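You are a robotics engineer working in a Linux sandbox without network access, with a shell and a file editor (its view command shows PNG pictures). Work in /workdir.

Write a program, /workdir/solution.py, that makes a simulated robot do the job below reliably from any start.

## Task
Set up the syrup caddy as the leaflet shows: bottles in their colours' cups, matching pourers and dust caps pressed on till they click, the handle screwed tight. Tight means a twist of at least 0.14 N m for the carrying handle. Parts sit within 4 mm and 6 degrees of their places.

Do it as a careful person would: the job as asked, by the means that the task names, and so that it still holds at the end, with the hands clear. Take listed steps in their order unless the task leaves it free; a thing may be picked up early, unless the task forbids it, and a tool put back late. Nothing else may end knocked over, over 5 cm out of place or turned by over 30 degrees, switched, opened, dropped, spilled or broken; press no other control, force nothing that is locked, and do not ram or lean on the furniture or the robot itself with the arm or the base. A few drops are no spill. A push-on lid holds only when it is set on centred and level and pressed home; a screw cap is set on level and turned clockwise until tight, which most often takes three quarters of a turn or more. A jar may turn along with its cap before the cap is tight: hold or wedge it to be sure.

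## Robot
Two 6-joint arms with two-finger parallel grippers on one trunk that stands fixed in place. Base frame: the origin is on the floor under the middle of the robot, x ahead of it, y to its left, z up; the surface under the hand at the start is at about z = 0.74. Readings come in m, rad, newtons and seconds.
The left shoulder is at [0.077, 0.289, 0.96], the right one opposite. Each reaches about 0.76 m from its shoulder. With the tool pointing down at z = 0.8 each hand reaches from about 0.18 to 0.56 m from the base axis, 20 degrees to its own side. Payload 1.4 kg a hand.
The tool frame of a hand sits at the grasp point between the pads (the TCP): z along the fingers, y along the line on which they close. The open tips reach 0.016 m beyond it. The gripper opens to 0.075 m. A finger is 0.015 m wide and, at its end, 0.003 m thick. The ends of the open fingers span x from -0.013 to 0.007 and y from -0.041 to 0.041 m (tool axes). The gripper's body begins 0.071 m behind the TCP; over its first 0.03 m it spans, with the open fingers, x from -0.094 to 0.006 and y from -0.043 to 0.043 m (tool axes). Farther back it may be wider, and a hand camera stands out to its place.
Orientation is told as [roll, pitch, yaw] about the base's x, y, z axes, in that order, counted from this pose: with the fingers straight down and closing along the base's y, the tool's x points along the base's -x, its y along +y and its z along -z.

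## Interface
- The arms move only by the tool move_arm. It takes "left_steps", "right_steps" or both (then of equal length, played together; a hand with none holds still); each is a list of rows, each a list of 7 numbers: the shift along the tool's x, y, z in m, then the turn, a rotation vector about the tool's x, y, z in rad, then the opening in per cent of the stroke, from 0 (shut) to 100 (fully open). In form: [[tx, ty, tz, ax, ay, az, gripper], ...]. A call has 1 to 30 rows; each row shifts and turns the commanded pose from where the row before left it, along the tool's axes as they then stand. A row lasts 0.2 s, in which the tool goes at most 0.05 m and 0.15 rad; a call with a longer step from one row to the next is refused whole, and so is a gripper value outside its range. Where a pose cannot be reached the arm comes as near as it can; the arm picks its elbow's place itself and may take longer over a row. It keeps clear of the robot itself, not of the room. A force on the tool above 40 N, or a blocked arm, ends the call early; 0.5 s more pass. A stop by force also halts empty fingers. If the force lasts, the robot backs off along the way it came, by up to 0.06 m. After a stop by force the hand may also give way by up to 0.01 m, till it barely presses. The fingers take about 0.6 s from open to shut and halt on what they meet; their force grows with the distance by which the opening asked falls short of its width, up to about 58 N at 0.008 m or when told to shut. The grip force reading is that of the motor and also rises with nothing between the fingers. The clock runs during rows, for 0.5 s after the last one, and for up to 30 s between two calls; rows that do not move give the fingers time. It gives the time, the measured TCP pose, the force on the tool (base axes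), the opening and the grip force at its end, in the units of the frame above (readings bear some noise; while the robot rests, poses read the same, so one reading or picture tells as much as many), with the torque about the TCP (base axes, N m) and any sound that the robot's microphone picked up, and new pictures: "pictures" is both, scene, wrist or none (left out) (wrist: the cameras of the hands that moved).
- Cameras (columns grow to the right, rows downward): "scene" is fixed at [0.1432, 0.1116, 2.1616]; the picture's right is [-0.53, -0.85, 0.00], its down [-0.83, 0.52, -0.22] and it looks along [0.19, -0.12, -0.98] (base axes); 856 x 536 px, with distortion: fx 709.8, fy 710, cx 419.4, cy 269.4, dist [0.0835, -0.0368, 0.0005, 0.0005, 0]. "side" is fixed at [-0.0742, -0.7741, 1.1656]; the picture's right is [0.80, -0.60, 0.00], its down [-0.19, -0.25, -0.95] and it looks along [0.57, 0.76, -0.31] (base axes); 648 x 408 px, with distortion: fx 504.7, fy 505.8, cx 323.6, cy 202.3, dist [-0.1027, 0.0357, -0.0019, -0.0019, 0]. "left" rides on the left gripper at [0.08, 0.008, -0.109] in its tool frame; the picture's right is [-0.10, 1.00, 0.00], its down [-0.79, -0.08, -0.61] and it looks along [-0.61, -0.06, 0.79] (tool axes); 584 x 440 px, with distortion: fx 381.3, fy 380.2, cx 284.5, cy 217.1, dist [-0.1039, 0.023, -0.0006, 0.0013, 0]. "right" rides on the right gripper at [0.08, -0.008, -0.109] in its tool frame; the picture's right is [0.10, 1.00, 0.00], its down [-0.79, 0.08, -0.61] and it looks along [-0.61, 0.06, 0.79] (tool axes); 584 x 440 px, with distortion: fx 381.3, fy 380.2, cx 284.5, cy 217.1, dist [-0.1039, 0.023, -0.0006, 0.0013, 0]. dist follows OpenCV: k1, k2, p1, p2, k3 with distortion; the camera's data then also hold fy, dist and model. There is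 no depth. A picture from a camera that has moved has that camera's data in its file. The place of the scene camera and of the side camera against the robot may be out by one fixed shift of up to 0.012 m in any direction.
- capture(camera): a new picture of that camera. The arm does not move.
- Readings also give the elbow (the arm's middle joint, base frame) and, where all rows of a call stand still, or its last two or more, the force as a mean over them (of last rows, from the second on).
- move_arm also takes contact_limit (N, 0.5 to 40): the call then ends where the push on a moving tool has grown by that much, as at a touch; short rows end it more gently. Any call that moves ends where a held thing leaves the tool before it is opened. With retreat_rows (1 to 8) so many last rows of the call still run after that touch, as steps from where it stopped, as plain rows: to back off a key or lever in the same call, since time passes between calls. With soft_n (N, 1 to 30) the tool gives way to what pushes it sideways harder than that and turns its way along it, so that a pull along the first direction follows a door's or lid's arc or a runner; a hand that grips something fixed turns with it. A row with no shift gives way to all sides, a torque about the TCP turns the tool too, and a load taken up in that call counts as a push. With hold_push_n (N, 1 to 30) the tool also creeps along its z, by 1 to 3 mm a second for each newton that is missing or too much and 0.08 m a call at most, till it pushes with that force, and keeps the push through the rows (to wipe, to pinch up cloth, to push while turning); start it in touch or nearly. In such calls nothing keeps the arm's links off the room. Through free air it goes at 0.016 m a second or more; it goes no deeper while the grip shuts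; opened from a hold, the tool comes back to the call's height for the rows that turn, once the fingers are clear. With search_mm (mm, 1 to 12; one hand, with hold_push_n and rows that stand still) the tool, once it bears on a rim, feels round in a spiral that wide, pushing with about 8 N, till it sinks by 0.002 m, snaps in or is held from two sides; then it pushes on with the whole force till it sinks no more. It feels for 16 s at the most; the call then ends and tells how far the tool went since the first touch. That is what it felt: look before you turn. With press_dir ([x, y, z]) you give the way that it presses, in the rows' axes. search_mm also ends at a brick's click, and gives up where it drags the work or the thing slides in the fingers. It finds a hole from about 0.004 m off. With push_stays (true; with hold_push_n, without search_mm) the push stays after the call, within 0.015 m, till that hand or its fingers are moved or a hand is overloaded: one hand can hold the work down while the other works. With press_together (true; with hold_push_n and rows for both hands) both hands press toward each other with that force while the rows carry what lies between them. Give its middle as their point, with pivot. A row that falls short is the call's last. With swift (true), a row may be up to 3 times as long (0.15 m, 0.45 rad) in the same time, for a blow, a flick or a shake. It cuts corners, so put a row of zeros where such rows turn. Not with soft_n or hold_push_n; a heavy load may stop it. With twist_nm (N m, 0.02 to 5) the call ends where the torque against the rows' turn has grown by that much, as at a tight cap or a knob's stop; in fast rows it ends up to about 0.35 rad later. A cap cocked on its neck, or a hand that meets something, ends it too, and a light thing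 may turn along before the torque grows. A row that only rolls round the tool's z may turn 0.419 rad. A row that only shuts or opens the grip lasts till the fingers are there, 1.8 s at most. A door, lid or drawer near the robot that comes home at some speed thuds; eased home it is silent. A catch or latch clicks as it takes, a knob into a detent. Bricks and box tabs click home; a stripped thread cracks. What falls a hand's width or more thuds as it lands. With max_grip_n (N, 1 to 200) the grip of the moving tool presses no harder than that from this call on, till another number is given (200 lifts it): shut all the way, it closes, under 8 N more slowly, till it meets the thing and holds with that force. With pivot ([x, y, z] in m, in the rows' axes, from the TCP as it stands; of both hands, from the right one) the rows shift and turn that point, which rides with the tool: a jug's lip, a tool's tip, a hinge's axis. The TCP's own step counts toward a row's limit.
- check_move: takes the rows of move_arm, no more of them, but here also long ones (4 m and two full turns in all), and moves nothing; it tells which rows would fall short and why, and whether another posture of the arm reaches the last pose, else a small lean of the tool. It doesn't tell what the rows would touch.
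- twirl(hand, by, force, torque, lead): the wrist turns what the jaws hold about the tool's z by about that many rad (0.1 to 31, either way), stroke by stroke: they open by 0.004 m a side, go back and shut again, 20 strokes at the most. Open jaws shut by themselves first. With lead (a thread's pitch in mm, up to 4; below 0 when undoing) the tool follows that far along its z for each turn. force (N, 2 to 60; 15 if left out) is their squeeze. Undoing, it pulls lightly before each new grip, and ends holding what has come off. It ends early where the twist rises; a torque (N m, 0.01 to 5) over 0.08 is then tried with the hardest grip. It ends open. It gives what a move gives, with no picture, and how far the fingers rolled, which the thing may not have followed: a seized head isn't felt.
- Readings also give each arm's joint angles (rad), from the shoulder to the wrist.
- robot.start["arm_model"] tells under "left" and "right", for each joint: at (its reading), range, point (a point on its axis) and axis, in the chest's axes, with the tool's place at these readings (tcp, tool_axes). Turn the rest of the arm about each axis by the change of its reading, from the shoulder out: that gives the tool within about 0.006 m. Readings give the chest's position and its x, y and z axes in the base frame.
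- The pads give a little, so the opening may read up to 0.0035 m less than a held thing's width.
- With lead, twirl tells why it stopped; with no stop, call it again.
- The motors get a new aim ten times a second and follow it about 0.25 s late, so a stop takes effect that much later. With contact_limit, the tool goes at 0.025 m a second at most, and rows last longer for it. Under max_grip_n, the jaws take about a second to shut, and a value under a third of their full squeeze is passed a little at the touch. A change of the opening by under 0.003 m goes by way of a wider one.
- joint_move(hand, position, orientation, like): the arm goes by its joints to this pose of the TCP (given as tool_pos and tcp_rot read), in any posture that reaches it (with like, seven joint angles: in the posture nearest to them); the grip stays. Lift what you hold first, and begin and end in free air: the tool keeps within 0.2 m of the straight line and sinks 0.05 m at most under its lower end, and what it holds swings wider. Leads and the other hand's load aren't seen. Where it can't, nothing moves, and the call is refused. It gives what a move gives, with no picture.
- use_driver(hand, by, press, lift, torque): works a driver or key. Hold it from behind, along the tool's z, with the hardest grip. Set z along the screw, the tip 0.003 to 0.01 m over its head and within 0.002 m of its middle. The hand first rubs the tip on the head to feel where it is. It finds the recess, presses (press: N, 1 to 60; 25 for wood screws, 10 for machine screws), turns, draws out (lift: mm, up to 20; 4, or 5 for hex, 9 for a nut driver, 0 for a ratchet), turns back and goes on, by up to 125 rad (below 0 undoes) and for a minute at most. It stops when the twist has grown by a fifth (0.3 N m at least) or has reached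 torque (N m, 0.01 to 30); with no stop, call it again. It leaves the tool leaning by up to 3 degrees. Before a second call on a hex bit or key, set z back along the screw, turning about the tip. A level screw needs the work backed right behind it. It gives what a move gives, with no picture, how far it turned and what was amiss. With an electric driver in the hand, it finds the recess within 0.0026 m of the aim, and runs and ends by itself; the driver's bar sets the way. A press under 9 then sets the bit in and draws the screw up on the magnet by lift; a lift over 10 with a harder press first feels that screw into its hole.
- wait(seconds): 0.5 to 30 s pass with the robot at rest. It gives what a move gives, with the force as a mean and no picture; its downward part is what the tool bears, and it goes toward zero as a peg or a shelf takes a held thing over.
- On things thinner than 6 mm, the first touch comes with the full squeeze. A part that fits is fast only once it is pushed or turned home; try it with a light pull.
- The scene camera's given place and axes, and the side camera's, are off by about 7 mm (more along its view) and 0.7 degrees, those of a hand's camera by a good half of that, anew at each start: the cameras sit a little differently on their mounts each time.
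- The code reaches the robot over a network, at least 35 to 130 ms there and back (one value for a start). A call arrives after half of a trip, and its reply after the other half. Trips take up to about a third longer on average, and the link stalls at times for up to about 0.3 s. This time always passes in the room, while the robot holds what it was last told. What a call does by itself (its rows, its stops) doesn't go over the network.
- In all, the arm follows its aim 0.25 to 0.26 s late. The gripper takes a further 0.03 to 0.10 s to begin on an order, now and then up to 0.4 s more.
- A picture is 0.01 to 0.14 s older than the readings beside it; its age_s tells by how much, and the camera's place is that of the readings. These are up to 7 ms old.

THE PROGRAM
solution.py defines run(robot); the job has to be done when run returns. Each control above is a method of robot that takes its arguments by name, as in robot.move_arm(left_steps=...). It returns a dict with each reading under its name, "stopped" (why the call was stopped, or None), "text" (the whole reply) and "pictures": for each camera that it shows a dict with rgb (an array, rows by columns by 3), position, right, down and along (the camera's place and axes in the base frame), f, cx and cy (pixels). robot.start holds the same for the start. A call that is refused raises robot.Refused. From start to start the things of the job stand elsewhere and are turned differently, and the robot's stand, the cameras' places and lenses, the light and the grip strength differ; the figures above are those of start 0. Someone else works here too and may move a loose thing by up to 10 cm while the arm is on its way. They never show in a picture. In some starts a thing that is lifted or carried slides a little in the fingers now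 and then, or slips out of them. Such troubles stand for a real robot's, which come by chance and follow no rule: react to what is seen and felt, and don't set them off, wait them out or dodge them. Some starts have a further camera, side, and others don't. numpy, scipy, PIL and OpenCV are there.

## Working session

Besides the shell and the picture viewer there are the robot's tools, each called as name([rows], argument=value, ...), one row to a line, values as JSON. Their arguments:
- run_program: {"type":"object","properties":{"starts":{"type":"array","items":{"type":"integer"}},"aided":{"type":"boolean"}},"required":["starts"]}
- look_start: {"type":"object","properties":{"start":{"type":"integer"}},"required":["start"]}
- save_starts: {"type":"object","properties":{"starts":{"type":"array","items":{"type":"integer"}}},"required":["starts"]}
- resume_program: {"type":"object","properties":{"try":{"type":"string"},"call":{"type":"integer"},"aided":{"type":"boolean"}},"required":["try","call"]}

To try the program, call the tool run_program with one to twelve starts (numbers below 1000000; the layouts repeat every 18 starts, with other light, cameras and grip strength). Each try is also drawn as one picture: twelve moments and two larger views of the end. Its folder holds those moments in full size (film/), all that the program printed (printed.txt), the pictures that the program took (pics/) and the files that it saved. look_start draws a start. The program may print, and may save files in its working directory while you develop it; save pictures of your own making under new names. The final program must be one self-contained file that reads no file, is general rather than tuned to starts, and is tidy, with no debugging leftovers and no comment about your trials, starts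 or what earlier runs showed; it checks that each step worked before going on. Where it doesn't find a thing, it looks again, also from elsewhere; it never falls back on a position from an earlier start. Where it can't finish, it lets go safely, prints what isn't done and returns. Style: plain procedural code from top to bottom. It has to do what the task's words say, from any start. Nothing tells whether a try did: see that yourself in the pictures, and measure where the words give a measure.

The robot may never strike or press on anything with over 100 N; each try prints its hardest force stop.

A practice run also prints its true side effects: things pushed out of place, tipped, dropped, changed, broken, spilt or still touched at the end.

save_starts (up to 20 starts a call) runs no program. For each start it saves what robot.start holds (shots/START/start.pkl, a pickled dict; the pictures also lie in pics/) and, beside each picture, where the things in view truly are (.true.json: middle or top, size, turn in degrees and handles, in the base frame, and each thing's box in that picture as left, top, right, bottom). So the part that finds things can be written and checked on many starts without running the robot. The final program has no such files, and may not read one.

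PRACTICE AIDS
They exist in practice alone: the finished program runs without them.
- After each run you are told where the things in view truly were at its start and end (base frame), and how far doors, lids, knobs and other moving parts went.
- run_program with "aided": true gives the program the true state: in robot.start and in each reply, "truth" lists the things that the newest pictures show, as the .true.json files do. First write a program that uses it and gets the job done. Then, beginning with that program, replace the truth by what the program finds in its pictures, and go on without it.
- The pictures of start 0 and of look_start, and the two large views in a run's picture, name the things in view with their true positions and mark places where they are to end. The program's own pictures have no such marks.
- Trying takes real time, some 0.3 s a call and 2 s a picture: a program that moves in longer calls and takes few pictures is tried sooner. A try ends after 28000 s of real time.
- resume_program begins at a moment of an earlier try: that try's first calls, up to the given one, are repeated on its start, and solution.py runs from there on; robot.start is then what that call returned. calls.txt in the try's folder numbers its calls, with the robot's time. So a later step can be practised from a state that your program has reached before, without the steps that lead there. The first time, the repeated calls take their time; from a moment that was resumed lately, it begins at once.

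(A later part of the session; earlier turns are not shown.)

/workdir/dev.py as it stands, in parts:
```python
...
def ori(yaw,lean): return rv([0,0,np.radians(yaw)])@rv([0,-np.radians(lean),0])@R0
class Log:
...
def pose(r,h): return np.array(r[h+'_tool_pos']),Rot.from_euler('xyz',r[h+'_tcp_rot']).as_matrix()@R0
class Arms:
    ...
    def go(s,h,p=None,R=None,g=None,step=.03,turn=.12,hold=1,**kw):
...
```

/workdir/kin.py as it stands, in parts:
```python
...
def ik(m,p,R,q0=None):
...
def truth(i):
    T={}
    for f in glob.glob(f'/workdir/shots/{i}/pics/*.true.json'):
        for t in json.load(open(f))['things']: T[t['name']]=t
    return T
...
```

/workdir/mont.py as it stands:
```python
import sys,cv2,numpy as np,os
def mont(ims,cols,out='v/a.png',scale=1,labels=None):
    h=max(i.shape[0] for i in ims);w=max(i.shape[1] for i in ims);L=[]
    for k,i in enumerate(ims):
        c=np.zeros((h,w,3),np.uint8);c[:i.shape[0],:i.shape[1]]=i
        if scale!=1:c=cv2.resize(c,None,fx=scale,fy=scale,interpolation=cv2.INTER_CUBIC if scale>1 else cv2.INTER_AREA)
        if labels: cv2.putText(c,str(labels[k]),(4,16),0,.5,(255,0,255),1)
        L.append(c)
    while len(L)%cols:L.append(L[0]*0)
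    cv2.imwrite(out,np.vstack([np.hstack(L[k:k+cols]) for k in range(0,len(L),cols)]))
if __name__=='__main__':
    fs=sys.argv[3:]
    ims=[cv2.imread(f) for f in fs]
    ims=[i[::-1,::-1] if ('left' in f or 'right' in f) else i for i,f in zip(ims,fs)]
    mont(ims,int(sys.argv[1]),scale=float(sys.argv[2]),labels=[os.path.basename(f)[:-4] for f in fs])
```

View /workdir/v/a.png

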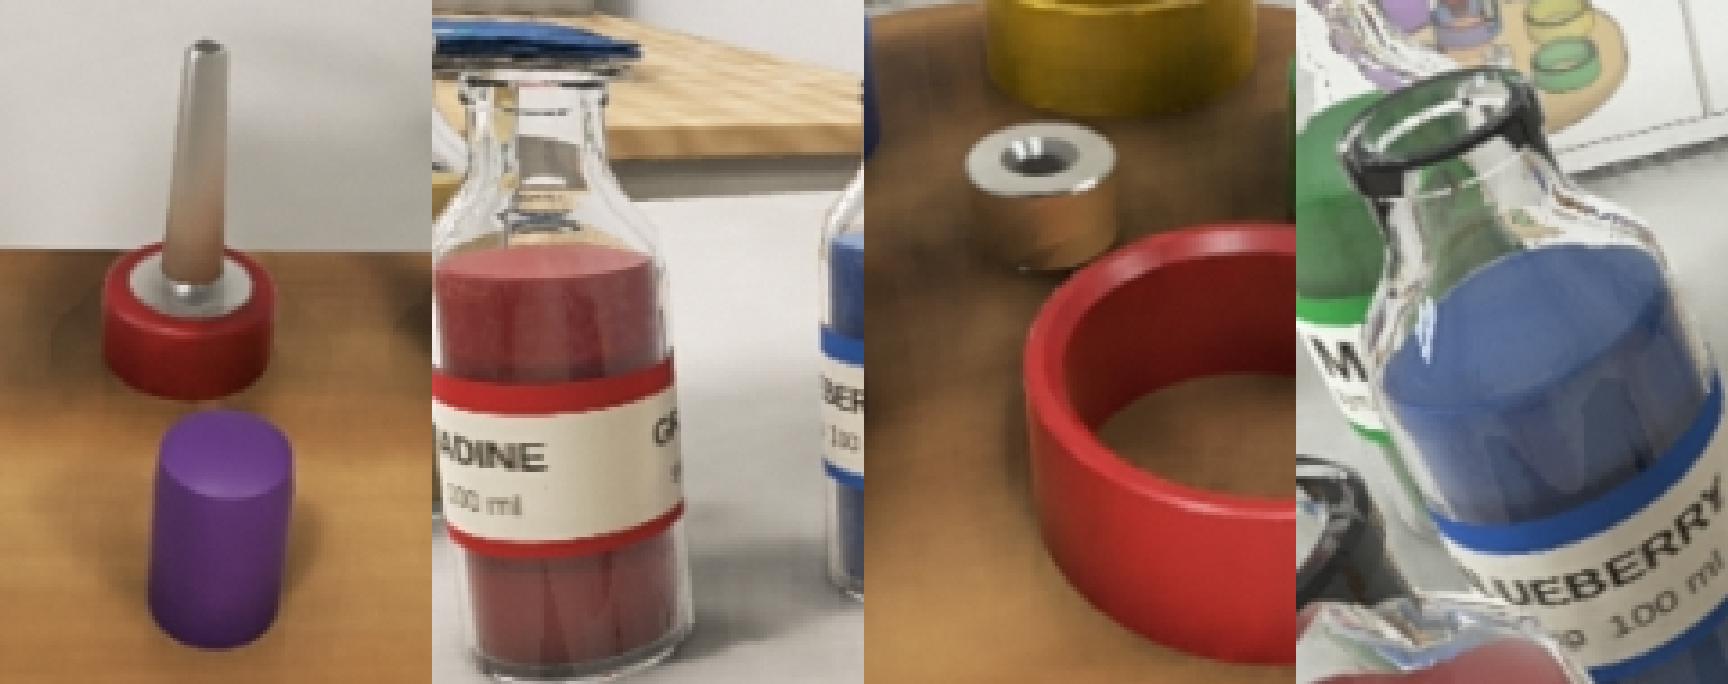

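```bash
cd /workdir; cat > vis.py <<'E'
import numpy as np, cv2, pickle
from scipy.spatial.transform import Rotation as Rot
from scipy.ndimage import gaussian_filter1d
UP=np.array([0,0,1.])
def rv(v): return Rot.from_rotvec(v).as_matrix()
def lg(R): return Rot.from_matrix(R).as_rotvec()
def unit(v): return v/np.linalg.norm(v,axis=-1,keepdims=True)
def loadlog(d):
    L=[];f=open(d+'/log.pkl','rb')
    while True:
        try:L.append(pickle.load(f))
        except Exception: return L
HUES={'red':358,'yellow':46,'green':124,'blue':218,'purple':275}
def prepare(pic):
    rgb=pic['rgb'].astype(np.float32)
    s=rgb[::4,::4].reshape(-1,3);m=s.max(1);ok=(m>np.percentile(m,50))&(m<250)&(s.min(1)>.65*m)
    w=np.median(s[ok]/s[ok].mean(1,keepdims=True),0) if ok.sum()>50 else np.ones(3)
    rgb=(rgb/w).astype(np.float32)
    R=np.array([pic['right'],pic['down'],pic['along']]).T;u,_,vt=np.linalg.svd(R)
    return dict(rgb=rgb,hsv=cv2.cvtColor(cv2.GaussianBlur(rgb,(0,0),.7),cv2.COLOR_RGB2HSV),R=u@vt,p=np.array(pic['position']),f=np.array([pic['f'],pic.get('fy',pic['f'])]),c=np.array([pic['cx'],pic['cy']]),dist=np.array(pic.get('dist',np.zeros(5)),float),maps={})
def cmap(v,col):
    if col not in v['maps']:
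        h,s,b=cv2.split(v['hsv'])
        if col=='wood':
            d=abs((h-29+180)%360-180);m=np.clip((14-d)/5,0,1)*np.clip((s-.2)/.2,0,1)
        else:
            d=abs((h-HUES[col]+180)%360-180)
            wd={'red':22,'yellow':10,'green':55,'blue':30,'purple':35}[col];s0={'red':.3,'yellow':.45}.get(col,.15)
            if col=='yellow': d=np.where(h>46,d/3,d)
            m=np.clip((wd-d)/(wd*.5),0,1)*np.clip((s-s0)/.2,0,1)
        v['maps'][col]=(m*np.clip((b*s-4)/8,0,1)).astype(np.float32)
    return v['maps'][col]
def project(v,X):
    c=(np.asarray(X)-v['p'])@v['R'];z=np.maximum(c[...,2],1e-3);x=c[...,0]/z;y=c[...,1]/z
    k1,k2,p1,p2,k3=v['dist'];r=np.minimum(x*x+y*y,1.5);k=1+r*(k1+r*(k2+r*k3))
    return np.stack([x*k+2*p1*x*y+p2*(r+2*x*x),y*k+p1*(r+2*y*y)+2*p2*x*y],-1)*v['f']+v['c']
def ray(v,uv):
    K=np.array([[v['f'][0],0,v['c'][0]],[0,v['f'][1],v['c'][1]],[0,0,1]])
    n=cv2.undistortPoints(np.asarray(uv,float).reshape(-1,1,2),K,v['dist']).reshape(-1,2)
    return unit(np.c_[n,np.ones(len(n))]@v['R'].T)
def sample(img,uv): 
    uv=uv.astype(np.float32);return cv2.remap(img,uv[...,0],uv[...,1],cv2.INTER_LINEAR,borderMode=cv2.BORDER_REPLICATE)
def find_edges(v,uv,n,col,reach):
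    """n points outward of the coloured region"""
    s=np.arange(-reach-4,reach+4.1,.5);P=uv[:,None]+n[:,None]*s[None,:,None]
    g=np.linalg.norm(gaussian_filter1d(sample(v['rgb'],P),1.2,axis=1,order=1),axis=2)*2
    if col:
        step=-gaussian_filter1d(sample(cmap(v,col),P),3,axis=1,order=1)*7.5
        k=np.argmax(step*np.exp(-.5*(s/reach)**2)*(abs(s)<=reach),1);q=step[np.arange(len(k)),k];ok=q>.35
        g=g*np.exp(-.5*((s-s[k][:,None])/2.)**4)
    else:
        k=np.argmax(g*np.exp(-.5*(s/reach)**2)*(abs(s)<=reach),1);ok=g[np.arange(len(k)),k]>6
        g=g*np.exp(-.5*((s-s[k][:,None])/2.)**4)
    k=np.clip(np.argmax(g,1),1,len(s)-2);i=np.arange(len(k));a,b,c=g[i,k-1],g[i,k],g[i,k+1]
    return s[k]+.25*(a-c)/np.minimum(a-2*b+c,-1e-6),ok
def hidden(p,X,solids,eps=3e-4):
    """solids: (origin,axis,r_out,r_in,h0,h1)"""
    out=np.zeros(len(X),bool)
    for o,a,ro,ri,h0,h1 in solids:
        e=p-o;D=X-p;ez=e@a;Dz=D@a;Dz=np.where(abs(Dz)<1e-9,1e-9,Dz);e=e-ez*a;D=D-Dz[:,None]*a
        ta=(h0+eps-ez)/Dz;tb=(h1-eps-ez)/Dz;t0=np.maximum(np.minimum(ta,tb),0);t1=np.minimum(np.maximum(ta,tb),1)
        tm=np.clip(-(D@e)/np.maximum((D*D).sum(1),1e-12),t0,t1);rr=lambda t:np.linalg.norm(e+t[:,None]*D,axis=1)
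        out|=(t1>t0)&(rr(tm)<ro-eps)&(np.maximum(rr(t0),rr(t1))>ri+eps*(ri>0))
    return out
def draw(v,uv,col=(255,0,255),im=None,k=2):
    if im is None: im=cv2.resize(np.clip(v['rgb'][...,::-1],0,255).astype(np.uint8),None,fx=k,fy=k,interpolation=cv2.INTER_CUBIC)
    for u in uv:
        if abs(u).max()<3000: cv2.circle(im,(int((u[0]+.5)*k*16-8),int((u[1]+.5)*k*16-8)),16,col,-1,cv2.LINE_AA,4)
    return im
E
cat > cal1.py <<'E'
from vis import *
from kin import truth
from scipy.optimize import least_squares
from mont import mont
import sys
ORDER=['red','green','yellow','blue','purple']
# geometry: ring circle radius, outer r, inner r, floor h, top h, top outer r, disc r
G0=np.array([.068,.028,.024,.02,.044,.106,.019])
def contours(G,cam,c,yaw):
    rc,ro,ri,hf,ht,rd,hd=G;out=[];sol=[]
    a=np.arange(48)*2*np.pi/48;E=np.c_[np.cos(a),np.sin(a),0*a];T=np.c_[-np.sin(a),np.cos(a),0*a]
    for k,col in enumerate(ORDER):
        an=yaw-np.pi/2+k*2*np.pi/5;o=c+rc*np.array([np.cos(an),np.sin(an),0])
        sol.append((o,UP,ro,ri,hf,ht))
        d=cam-o;d[2]=0;D=np.linalg.norm(d);d/=D;s=np.cross(UP,d);fr=E@d
        out.append((col,o+ro*E+hf*UP,T,np.tile(-UP,(48,1)),fr>ro/D+.1))
        out.append((col,o+ro*E+ht*UP,T,E,fr<ro/D-.1))
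        out.append((col,o+ri*E+hf*UP,T,np.tile(-UP,(48,1)),fr<ri/D-.1))
        out.append((col,o+ri*E+ht*UP,T,-E,fr>ri/D+.1))
        for sg in(-1,1):
            e=d*ro/D+sg*s*np.sqrt(1-(ro/D)**2);h=np.linspace(hf+.003,ht-.003,5)
            out.append((col,o+ro*e+h[:,None]*UP,np.tile(UP,(5,1)),np.tile(e,(5,1)),np.ones(5,bool)))
    d=cam-c;d[2]=0;D=np.linalg.norm(d);d/=D
    out.append(('wood',c+rd*E+hd*UP,T,E,E@d<rd/D-.1))
    return out,sol
def moved(v,x):
    w=dict(v);w['R']=rv(x[3:])@v['R'];w['p']=v['tcp']+rv(x[3:])@(v['p']-v['tcp'])+x[:3];return w
def measure(v,G,c,yaw,reach):
    C,sol=contours(G,v['p'],c,yaw);U=[];N=[];OK=[]
    for col,X,T,O,ok in C:
        uv=project(v,X);t=unit(project(v,X+1e-4*T)-uv);n=np.c_[t[:,1],-t[:,0]];n*=np.sign(((project(v,X+1e-4*O)-uv)*n).sum(1))[:,None]
        d,f=find_edges(v,uv,n,col,reach)
        h,w=v['rgb'].shape[:2]
        U.append(uv+n*d[:,None]);N.append(n);OK.append(ok&f&~hidden(v['p'],X,sol)&(uv>3).all(1)&(uv<[w-4,h-4]).all(1))
    return np.vstack(U),np.vstack(N),np.concatenate(OK)
def resid(v,G,c,yaw,m):
    X=np.vstack([k[1] for k in contours(G,v['p'],c,yaw)[0]]);return ((project(v,X)-m[0])*m[1]).sum(1)[m[2]]
def pnp(v,G,c,yaw,x=np.zeros(6),reaches=(25,25,15,8,4,3)):
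    for reach in reaches:
        m=measure(moved(v,x),G,c,yaw,reach)
        x=least_squares(lambda x:np.r_[resid(moved(v,x),G,c,yaw,m),x[:3]/.01*reach/8,x[3:]/.05*reach/8],x,loss='cauchy',f_scale=reach/4,x_scale=[.001]*3+[.005]*3).x
    return x,m
if __name__=='__main__':
    L=loadlog('runs/002_start0');b=truth(0)['syrup caddy base'];c=np.r_[b['centre'][:2],.74];yaw=np.radians(b['yaw'])
    V=[]
    for e in L:
        for h in('left','right'):
            if h in e['out']['pictures'] and (h=='left' or e['n']>=65):
                v=prepare(e['out']['pictures'][h]);v['tcp']=np.array(e['out'][h+'_tool_pos']);v['n']=e['n'];V.append(v)
    G=G0.copy();xs=[np.zeros(6) for v in V]
    for it in range(3):
        r=[pnp(v,G,c,yaw,x,*([(4,3)] if it else [])) for v,x in zip(V,xs)];xs=[k[0] for k in r];ms=[k[1] for k in r]
        free=[0,1,2,3,6]
        def un(z):
            g=G.copy();g[free]=z[:5];return g,z[5:].reshape(-1,6)
        def f(z):
            g,X=un(z);return np.concatenate([resid(moved(v,x),g,c,yaw,m) for v,x,m in zip(V,X,ms)])
        z=least_squares(f,np.r_[G[free],np.ravel(xs)],loss='cauchy',f_scale=.5,x_scale=.001,max_nfev=10).x;G,xs=un(z)
        print(G.round(5),np.median(abs(f(z))))
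    for v,x in zip(V,xs): print(v['n'],(x[:3]*1e3).round(1),np.degrees(x[3:]).round(2))
    ims=[]
    for k in(4,10):
        v=moved(V[k],xs[k]);X=np.vstack([q[1] for q in contours(G,v['p'],c,yaw)[0]]);m=ms[k]
        ims.append(draw(v,m[0][m[2]],(255,255,0),draw(v,project(v,X)[m[2]]))[::-1,::-1][300:,200:1020])
    mont(ims,2)
E
time python3 cal1.py
```

```text
[0.06844 0.02747 0.02362 0.02244 0.044   0.106   0.0209 ] 0.40677486699957405
[0.06863 0.0273  0.02393 0.02226 0.044   0.106   0.0211 ] 0.33843188258991075
[0.06866 0.0273  0.02394 0.02225 0.044   0.106   0.02113] 0.343940719266495
0 [-1.6 -5.3 -4.3] [ 0.18 -2.36  0.89]
4 [ 0.2 -5.7  1.3] [ 0.03 -1.96  1.04]
5 [ 0.6 -4.7  1.8] [ 0.04 -2.04  1.06]
6 [ 1.  -4.6  0.8] [ 0.09 -1.91  1.09]
7 [ 1.6 -3.7  0.1] [ 0.12 -1.87  1.05]
8 [ 0.7 -3.2 -2.7] [ 0.25 -1.95  0.93]
9 [ 1.4 -2.9 -1.5] [ 0.02 -1.83  1.11]
10 [ 1.2 -2.4 -0.4] [-0.25 -2.02  0.97]
11 [ 1.6 -3.7  4. ] [-0.07 -1.58  1.23]
12 [ 1.2 -3.3  0.7] [ 0.1  -1.95  1.22]
65 [-1.5 -0.2  6.4] [-1.98 -2.37  0.89]
66 [-1.6 -0.3  3.9] [-2.13 -2.3   0.58]
67 [-0.7 -0.2  4. ] [-1.9  -2.55  0.62]
68 [-0.8  0.2  4. ] [-1.94 -2.51  0.63]
real	0m30.093s
user	0m32.750s
sys	0m0.348s
```

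View /workdir/v/a.png

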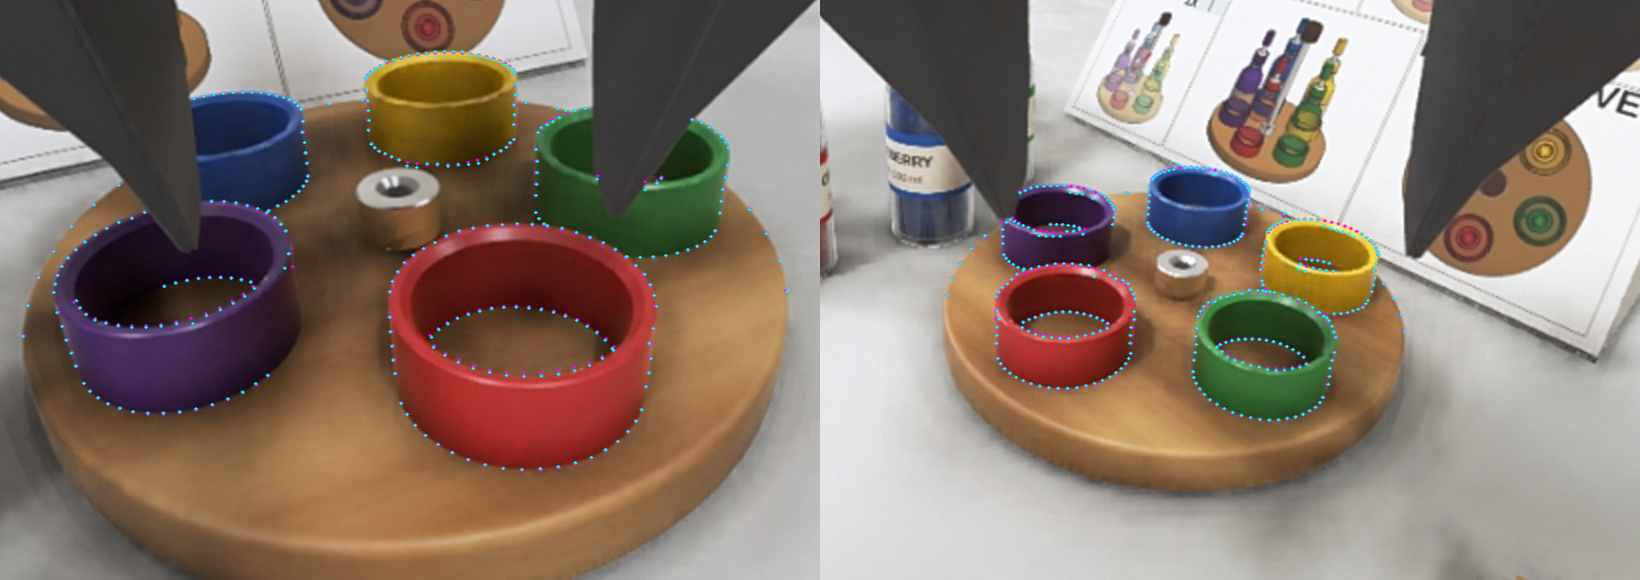

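```bash
cd /workdir; cat > cal2.py <<'E'
from vis import *
from dev import pose
from mont import mont
import glob
def tips(v,p,R,op):
    g=v['rgb'].max(2);out=[]
    for sg in(-1,1):
        X=p+R@[-.003,sg*(op/2+.0015),.016];u=project(v,X);d=unit(project(v,X+R[:,2]*1e-3)-u)
        x0,y0=(u-35).astype(int);w=cv2.resize(g[y0:y0+70,x0:x0+70],None,fx=4,fy=4,interpolation=cv2.INTER_CUBIC)
        lo,hi=np.percentile(w,4),np.percentile(w,60)
        n,lab,st,_=cv2.connectedComponentsWithStats((w<(lo+hi)/2).astype(np.uint8))
        k=1+np.argmax(st[1:,4]);P=(np.argwhere(lab==k)[:,::-1]+.5)/4-.5+[x0,y0];s=P@d
        out.append(P[s>s.max()-3].mean(0))
    return np.array(out)
if __name__=='__main__':
  ims=[]
  for h in('left','right'):
    A=[]
    for i in range(18):
        s=pickle.load(open(f'shots/{i}/start.pkl','rb'));v=prepare(s['pictures'][h]);p,R=pose(s,h);op=s[h+'_opening']
        u=tips(v,p,R,op);r=ray(v,u)@R;c=(v['p']-p)@R
        t=np.linalg.lstsq(np.c_[-r[0],r[1]],[0,op+.003,0],rcond=None)[0];P=c+r*t[:,None]
        print(h,i,op,u.round(1).ravel(),(P.mean(0)*1e3).round(1),((P[1]-P[0])*1e3).round(1),v['f'],v['c'],v['dist'][:2],c.round(4));A.append(P.mean(0))
        if i<6: ims.append(draw(v,u)[280:440,300:860])
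    print(np.median(A,0),np.std(A,0))
  mont(ims,3)
E
python3 cal2.py
```

```text
left 0 0.075 [176.4 183.  388.6 165.9] [ 7.8 -0.2  9.3] [-0.3 78.  -0.2] [381.3 380.2] [284.5 217.1] [-0.1039  0.023 ] [ 0.0796  0.0083 -0.1095]
left 1 0.075 [185.1 182.3 376.3 166. ] [ 0.7 -3.1 22.7] [ 0.1 78.   0. ] [381.3 380.2] [284.5 217.1] [-0.1039  0.023 ] [ 0.0803  0.0069 -0.1093]
left 2 0.0751 [186.9 184.7 392.6 165.8] [ 5.9  1.4 13.3] [ 0.5 78.1  0.3] [381.3 380.2] [284.5 217.1] [-0.1039  0.023 ] [ 0.0807  0.0075 -0.1093]
left 3 0.0752 [179.1 177.3 382.  159.1] [ 6.3 -1.1 16.8] [ 0.3 78.2  0.2] [381.3 380.2] [284.5 217.1] [-0.1039  0.023 ] [ 0.0795  0.0082 -0.1092]
left 4 0.075 [193.  180.6 389.8 162.7] [ 2.7  1.9 19.6] [ 0.5 78.   0.3] [381.3 380.2] [284.5 217.1] [-0.1039  0.023 ] [ 0.0796  0.0074 -0.1093]
left 5 0.0753 [184.3 182.8 386.7 167.1] [ 4.7 -0.5 15.8] [-0.5 78.3 -0.3] [381.3 380.2] [284.5 217.1] [-0.1039  0.023 ] [ 0.0805  0.0074 -0.1094]
left 6 0.075 [172.  179.  373.5 162. ] [ 5.5 -4.4 16.6] [-0.2 78.  -0.1] [381.3 380.2] [284.5 217.1] [-0.1039  0.023 ] [ 0.0793  0.0078 -0.1094]
left 7 0.0748 [192.8 177.7 378.4 166.2] [-1.9  0.  27.5] [-1.5 77.8 -0.9] [381.3 380.2] [284.5 217.1] [-0.1039  0.023 ] [ 0.0796  0.0078 -0.109 ]
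left 8 0.075 [185.4 182.3 388.8 165.2] [ 4.9  1.3 14.9] [ 0.1 78.   0. ] [381.3 380.2] [284.5 217.1] [-0.1039  0.023 ] [ 0.0797  0.0083 -0.1095]
left 9 0.075 [176.2 171.3 386.6 152.3] [12.1 -0.8 13.1] [ 0.2 78.   0.1] [381.3 380.2] [284.5 217.1] [-0.1039  0.023 ] [ 0.0806  0.0076 -0.1095]
left 10 0.0751 [186.6 183.6 386.2 157.1] [ 4.7 -0.  17.6] [ 3.2 77.9  1.9] [381.3 380.2] [284.5 217.1] [-0.1039  0.023 ] [ 0.0797  0.0074 -0.1091]
left 11 0.0753 [188.2 188.3 392.6 171.8] [ 3.6  2.1 13.5] [-0.1 78.3 -0.1] [381.3 380.2] [284.5 217.1] [-0.1039  0.023 ] [ 0.0804  0.0082 -0.1093]
left 12 0.0752 [183.9 183.9 386.7 166. ] [ 4.2 -0.3 15.4] [ 0.4 78.2  0.2] [381.3 380.2] [284.5 217.1] [-0.1039  0.023 ] [ 0.0797  0.0074 -0.1093]
left 13 0.0751 [180.3 182.1 377.7 165.6] [ 3.1 -1.9 18.9] [-0.1 78.1 -0. ] [381.3 380.2] [284.5 217.1] [-0.1039  0.023 ] [ 0.08    0.0084 -0.1092]
left 14 0.0753 [179.3 169.8 381.4 152.1] [ 8.6 -1.3 19.3] [ 0.1 78.3  0. ] [381.3 380.2] [284.5 217.1] [-0.1039  0.023 ] [ 0.0799  0.0081 -0.109 ]
left 15 0.0751 [194.8 192.6 379.9 175.9] [-6.2 -0.7 25.1] [ 0.6 78.1  0.4] [381.3 380.2] [284.5 217.1] [-0.1039  0.023 ] [ 0.0797  0.0069 -0.1092]
left 16 0.0751 [178.8 183.2 393.9 164.5] [8.5 1.  8.3] [ 0.3 78.1  0.2] [381.3 380.2] [284.5 217.1] [-0.1039  0.023 ] [ 0.0796  0.0078 -0.109 ]
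left 17 0.0749 [164.  180.5 366.9 163.7] [ 6.6 -7.9 15.2] [-0.4 77.9 -0.2] [381.3 380.2] [284.5 217.1] [-0.1039  0.023 ] [ 0.0799  0.0072 -0.1092]
[ 0.0048003  -0.00039964  0.01617579] [0.00400323 0.00237488 0.00477799]
right 0 0.0752 [187.  162.3 390.1 181.5] [ 5.6  1.1 16.2] [-0.7 78.2 -0.4] [381.3 380.2] [284.5 217.1] [-0.1039  0.023 ] [ 0.0801 -0.0081 -0.1087]
right 1 0.0751 [185.6 161.8 385.  178.8] [ 5.3 -0.1 18.8] [-0.2 78.1 -0.1] [381.3 380.2] [284.5 217.1] [-0.1039  0.023 ] [ 0.0806 -0.0081 -0.1089]
right 2 0.075 [181.2 172.  379.4 188.3] [ 1.6 -0.8 17.3] [ 0. 78.  0.] [381.3 380.2] [284.5 217.1] [-0.1039  0.023 ] [ 0.0806 -0.0073 -0.1089]
right 3 0.075 [184.1 169.3 381.3 185.9] [ 1.2 -1.  18.7] [-0. 78. -0.] [381.3 380.2] [284.5 217.1] [-0.1039  0.023 ] [ 0.0797 -0.0084 -0.1085]
right 4 0.0753 [182.1 167.2 394.5 185.5] [8.  0.9 9.5] [-0.1 78.3 -0.1] [381.3 380.2] [284.5 217.1] [-0.1039  0.023 ] [ 0.0806 -0.0083 -0.1091]
right 5 0.075 [193.8 166.9 389.2 182. ] [ 2.7  2.9 20.3] [ 0.5 78.   0.3] [381.3 380.2] [284.5 217.1] [-0.1039  0.023 ] [ 0.0806 -0.008  -0.1088]
right 6 0.0751 [197.4 171.9 396.8 187.1] [ 2.5  4.7 16.6] [ 0.4 78.1  0.2] [381.3 380.2] [284.5 217.1] [-0.1039  0.023 ] [ 0.08   -0.0086 -0.1088]
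right 7 0.0749 [173.9 162.6 375.5 180.1] [ 5.2 -4.1 16.9] [-0.2 77.9 -0.1] [381.3 380.2] [284.5 217.1] [-0.1039  0.023 ] [ 0.0803 -0.0082 -0.1089]
right 8 0.075 [169.6 153.  379.4 170.3] [10.3 -4.6 14.5] [ 0.1 78.   0.1] [381.3 380.2] [284.5 217.1] [-0.1039  0.023 ] [ 0.0795 -0.0083 -0.1088]
right 9 0.075 [172.8 149.6 375.4 166.5] [10.  -4.5 19.7] [ 0. 78.  0.] [381.3 380.2] [284.5 217.1] [-0.1039  0.023 ] [ 0.0807 -0.0081 -0.1088]
right 10 0.075 [173.2 171.1 374.1 187.9] [ 2.2 -4.8 15.9] [-0. 78. -0.] [381.3 380.2] [284.5 217.1] [-0.1039  0.023 ] [ 0.0802 -0.0085 -0.1087]
right 11 0.0753 [182.8 158.8 381.6 177.8] [ 4.7 -0.5 19.8] [-0.8 78.3 -0.4] [381.3 380.2] [284.5 217.1] [-0.1039  0.023 ] [ 0.0798 -0.0074 -0.109 ]
right 12 0.0751 [174.  151.1 386.4 172.7] [12.2 -2.7 12.5] [-1.  78.1 -0.6] [381.3 380.2] [284.5 217.1] [-0.1039  0.023 ] [ 0.0804 -0.0084 -0.1089]
right 13 0.0751 [186.5 174.7 386.8 192.9] [ 0.5  1.4 15. ] [-0.5 78.1 -0.3] [381.3 380.2] [284.5 217.1] [-0.1039  0.023 ] [ 0.0794 -0.0079 -0.1089]
right 14 0.075 [180.7 175.5 377.9 192.7] [-0.8 -1.8 16.8] [-0.3 78.  -0.2] [381.3 380.2] [284.5 217.1] [-0.1039  0.023 ] [ 0.08   -0.0079 -0.1089]
right 15 0.0752 [183.7 165.2 386.  182. ] [ 5.2 -0.2 16.5] [ 0.1 78.2  0.1] [381.3 380.2] [284.5 217.1] [-0.1039  0.023 ] [ 0.0805 -0.0083 -0.1088]
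right 16 0.075 [184.4 160.8 381.9 176.8] [ 4.4 -1.  20.1] [ 0.3 78.   0.2] [381.3 380.2] [284.5 217.1] [-0.1039  0.023 ] [ 0.0802 -0.0084 -0.1089]
right 17 0.075 [160.3 149.6 388.7 182.5] [16.4 -4.5  2.4] [-4.  77.7 -2.3] [381.3 380.2] [284.5 217.1] [-0.1039  0.023 ] [ 0.0807 -0.0081 -0.1088]
[ 0.00498427 -0.00088891  0.0167294 ] [0.00435692 0.00265782 0.00426274]
```

View /workdir/v/a.png

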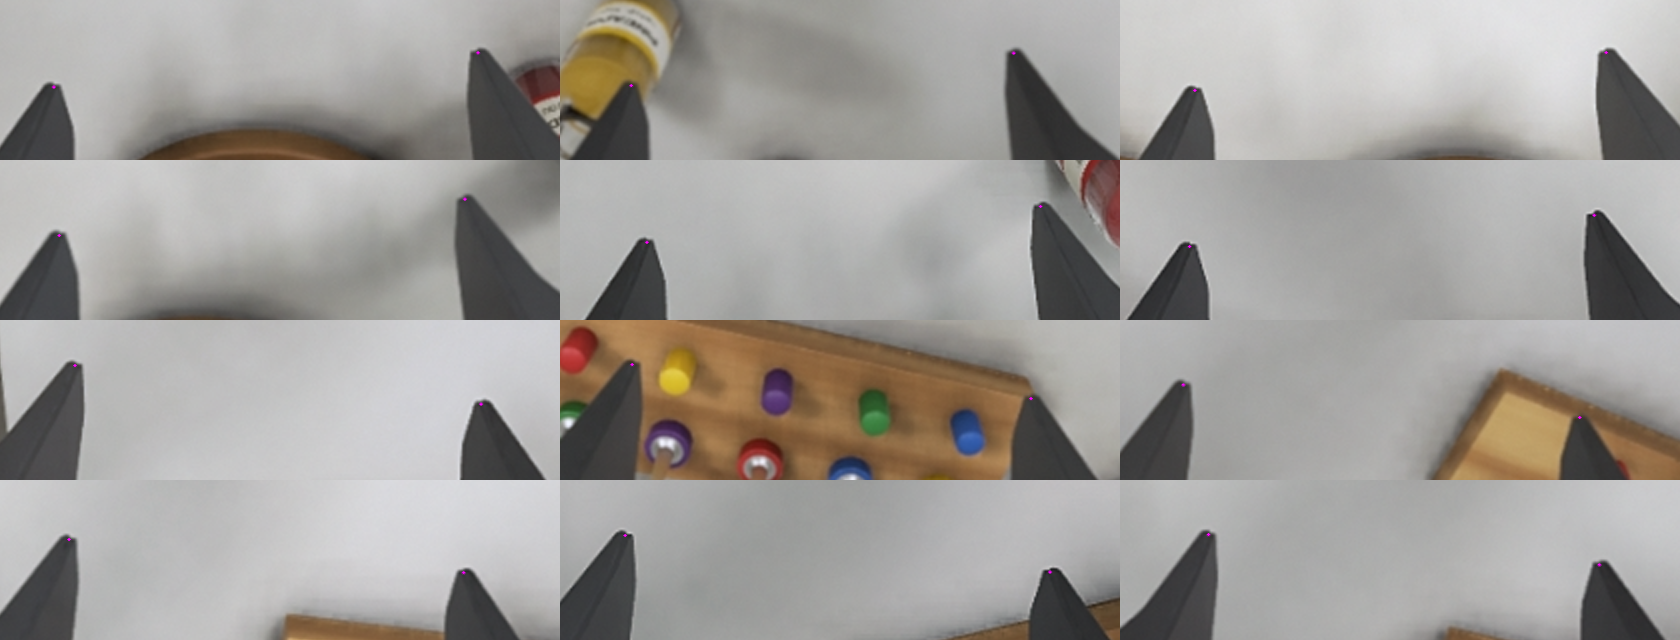

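```bash
cd /workdir; cat > exp2.py <<'E'
import sys; sys.path.insert(0,'/workdir')
import kin
def run(robot):
    r=Log(robot);A=Arms(r);M=robot.start['arm_model'];rng=np.random.default_rng(1)
    T={t['name']:t for t in robot.start['truth']};c=np.array(T['syrup caddy base']['centre']);cy=np.radians(T['syrup caddy base']['yaw'])
    park={'left':(.27,.42,1.03),'right':(.25,-.42,1.03)}
    for h in park: A.go(h,park[h],ori(0,20))
    for h,sg in(('left',1),('right',-1)):
        P=[]
        while len(P)<16:
            p=np.array([rng.uniform(.3,.56),c[1]+sg*rng.uniform(-.12,.25),rng.uniform(.83,1.05)]);d=c-p
            if h=='left' and p[2]<.92: continue
            if h=='right' and (p[1]<-.22 or p[2]<.85 or (p[1]>c[1]+.02 and p[2]<.92)): continue
            yaw=np.degrees(np.arctan2(d[1],d[0]))+rng.uniform(-12,12);lean=rng.uniform(5,48)
            R=ori(yaw,lean);cam=p+R@[.08,0,-.109];e=c-cam;el=np.degrees(np.arctan2(-e[2],np.hypot(*e[:2])))-(52.4-lean)
            if not 5<el<20 or abs(yaw)>55 or np.linalg.norm(e)>.42: continue
            q,er=kin.ik(M[h],p,R)
            if er<1e-3 and q[3]>.6: P.append((p,R))
        for p,R in P:
            A.go(h,(A.cmd[h][0]+p)/2*[1,1,0]+[0,0,max(.93,(A.cmd[h][0][2]+p[2])/2)],hold=0)
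            A.go(h,p,R,pictures='wrist')
        A.go(h,(.35,sg*.15,.97),ori(0,20));A.go(h,park[h],ori(0,20))
    h='right';an=cy-np.pi/2;cup=c+.068*np.array([np.cos(an),np.sin(an),0]);cup[2]=.778
    A.go(h,(.38,-.1,.95),ori(20,25))
    A.go(h,cup+[0,0,.06],ori(20,25),pictures='wrist');A.go(h,cup,step=.015,pictures='wrist')
    A.go(h,g=0,max_grip_n=25,pictures='wrist')
    for k in range(6): A.go(h,A.cmd[h][0]+[-.004,-.001,0])
    for k in range(4): A.go(h,A.cmd[h][0]+[-.025,-.005,0],step=.008)
    A.go(h,g=100,pictures='both');A.go(h,A.cmd[h][0]+[0,0,.1])
E
cat dev.py exp2.py > solution.py
```

```text
(no output)
```

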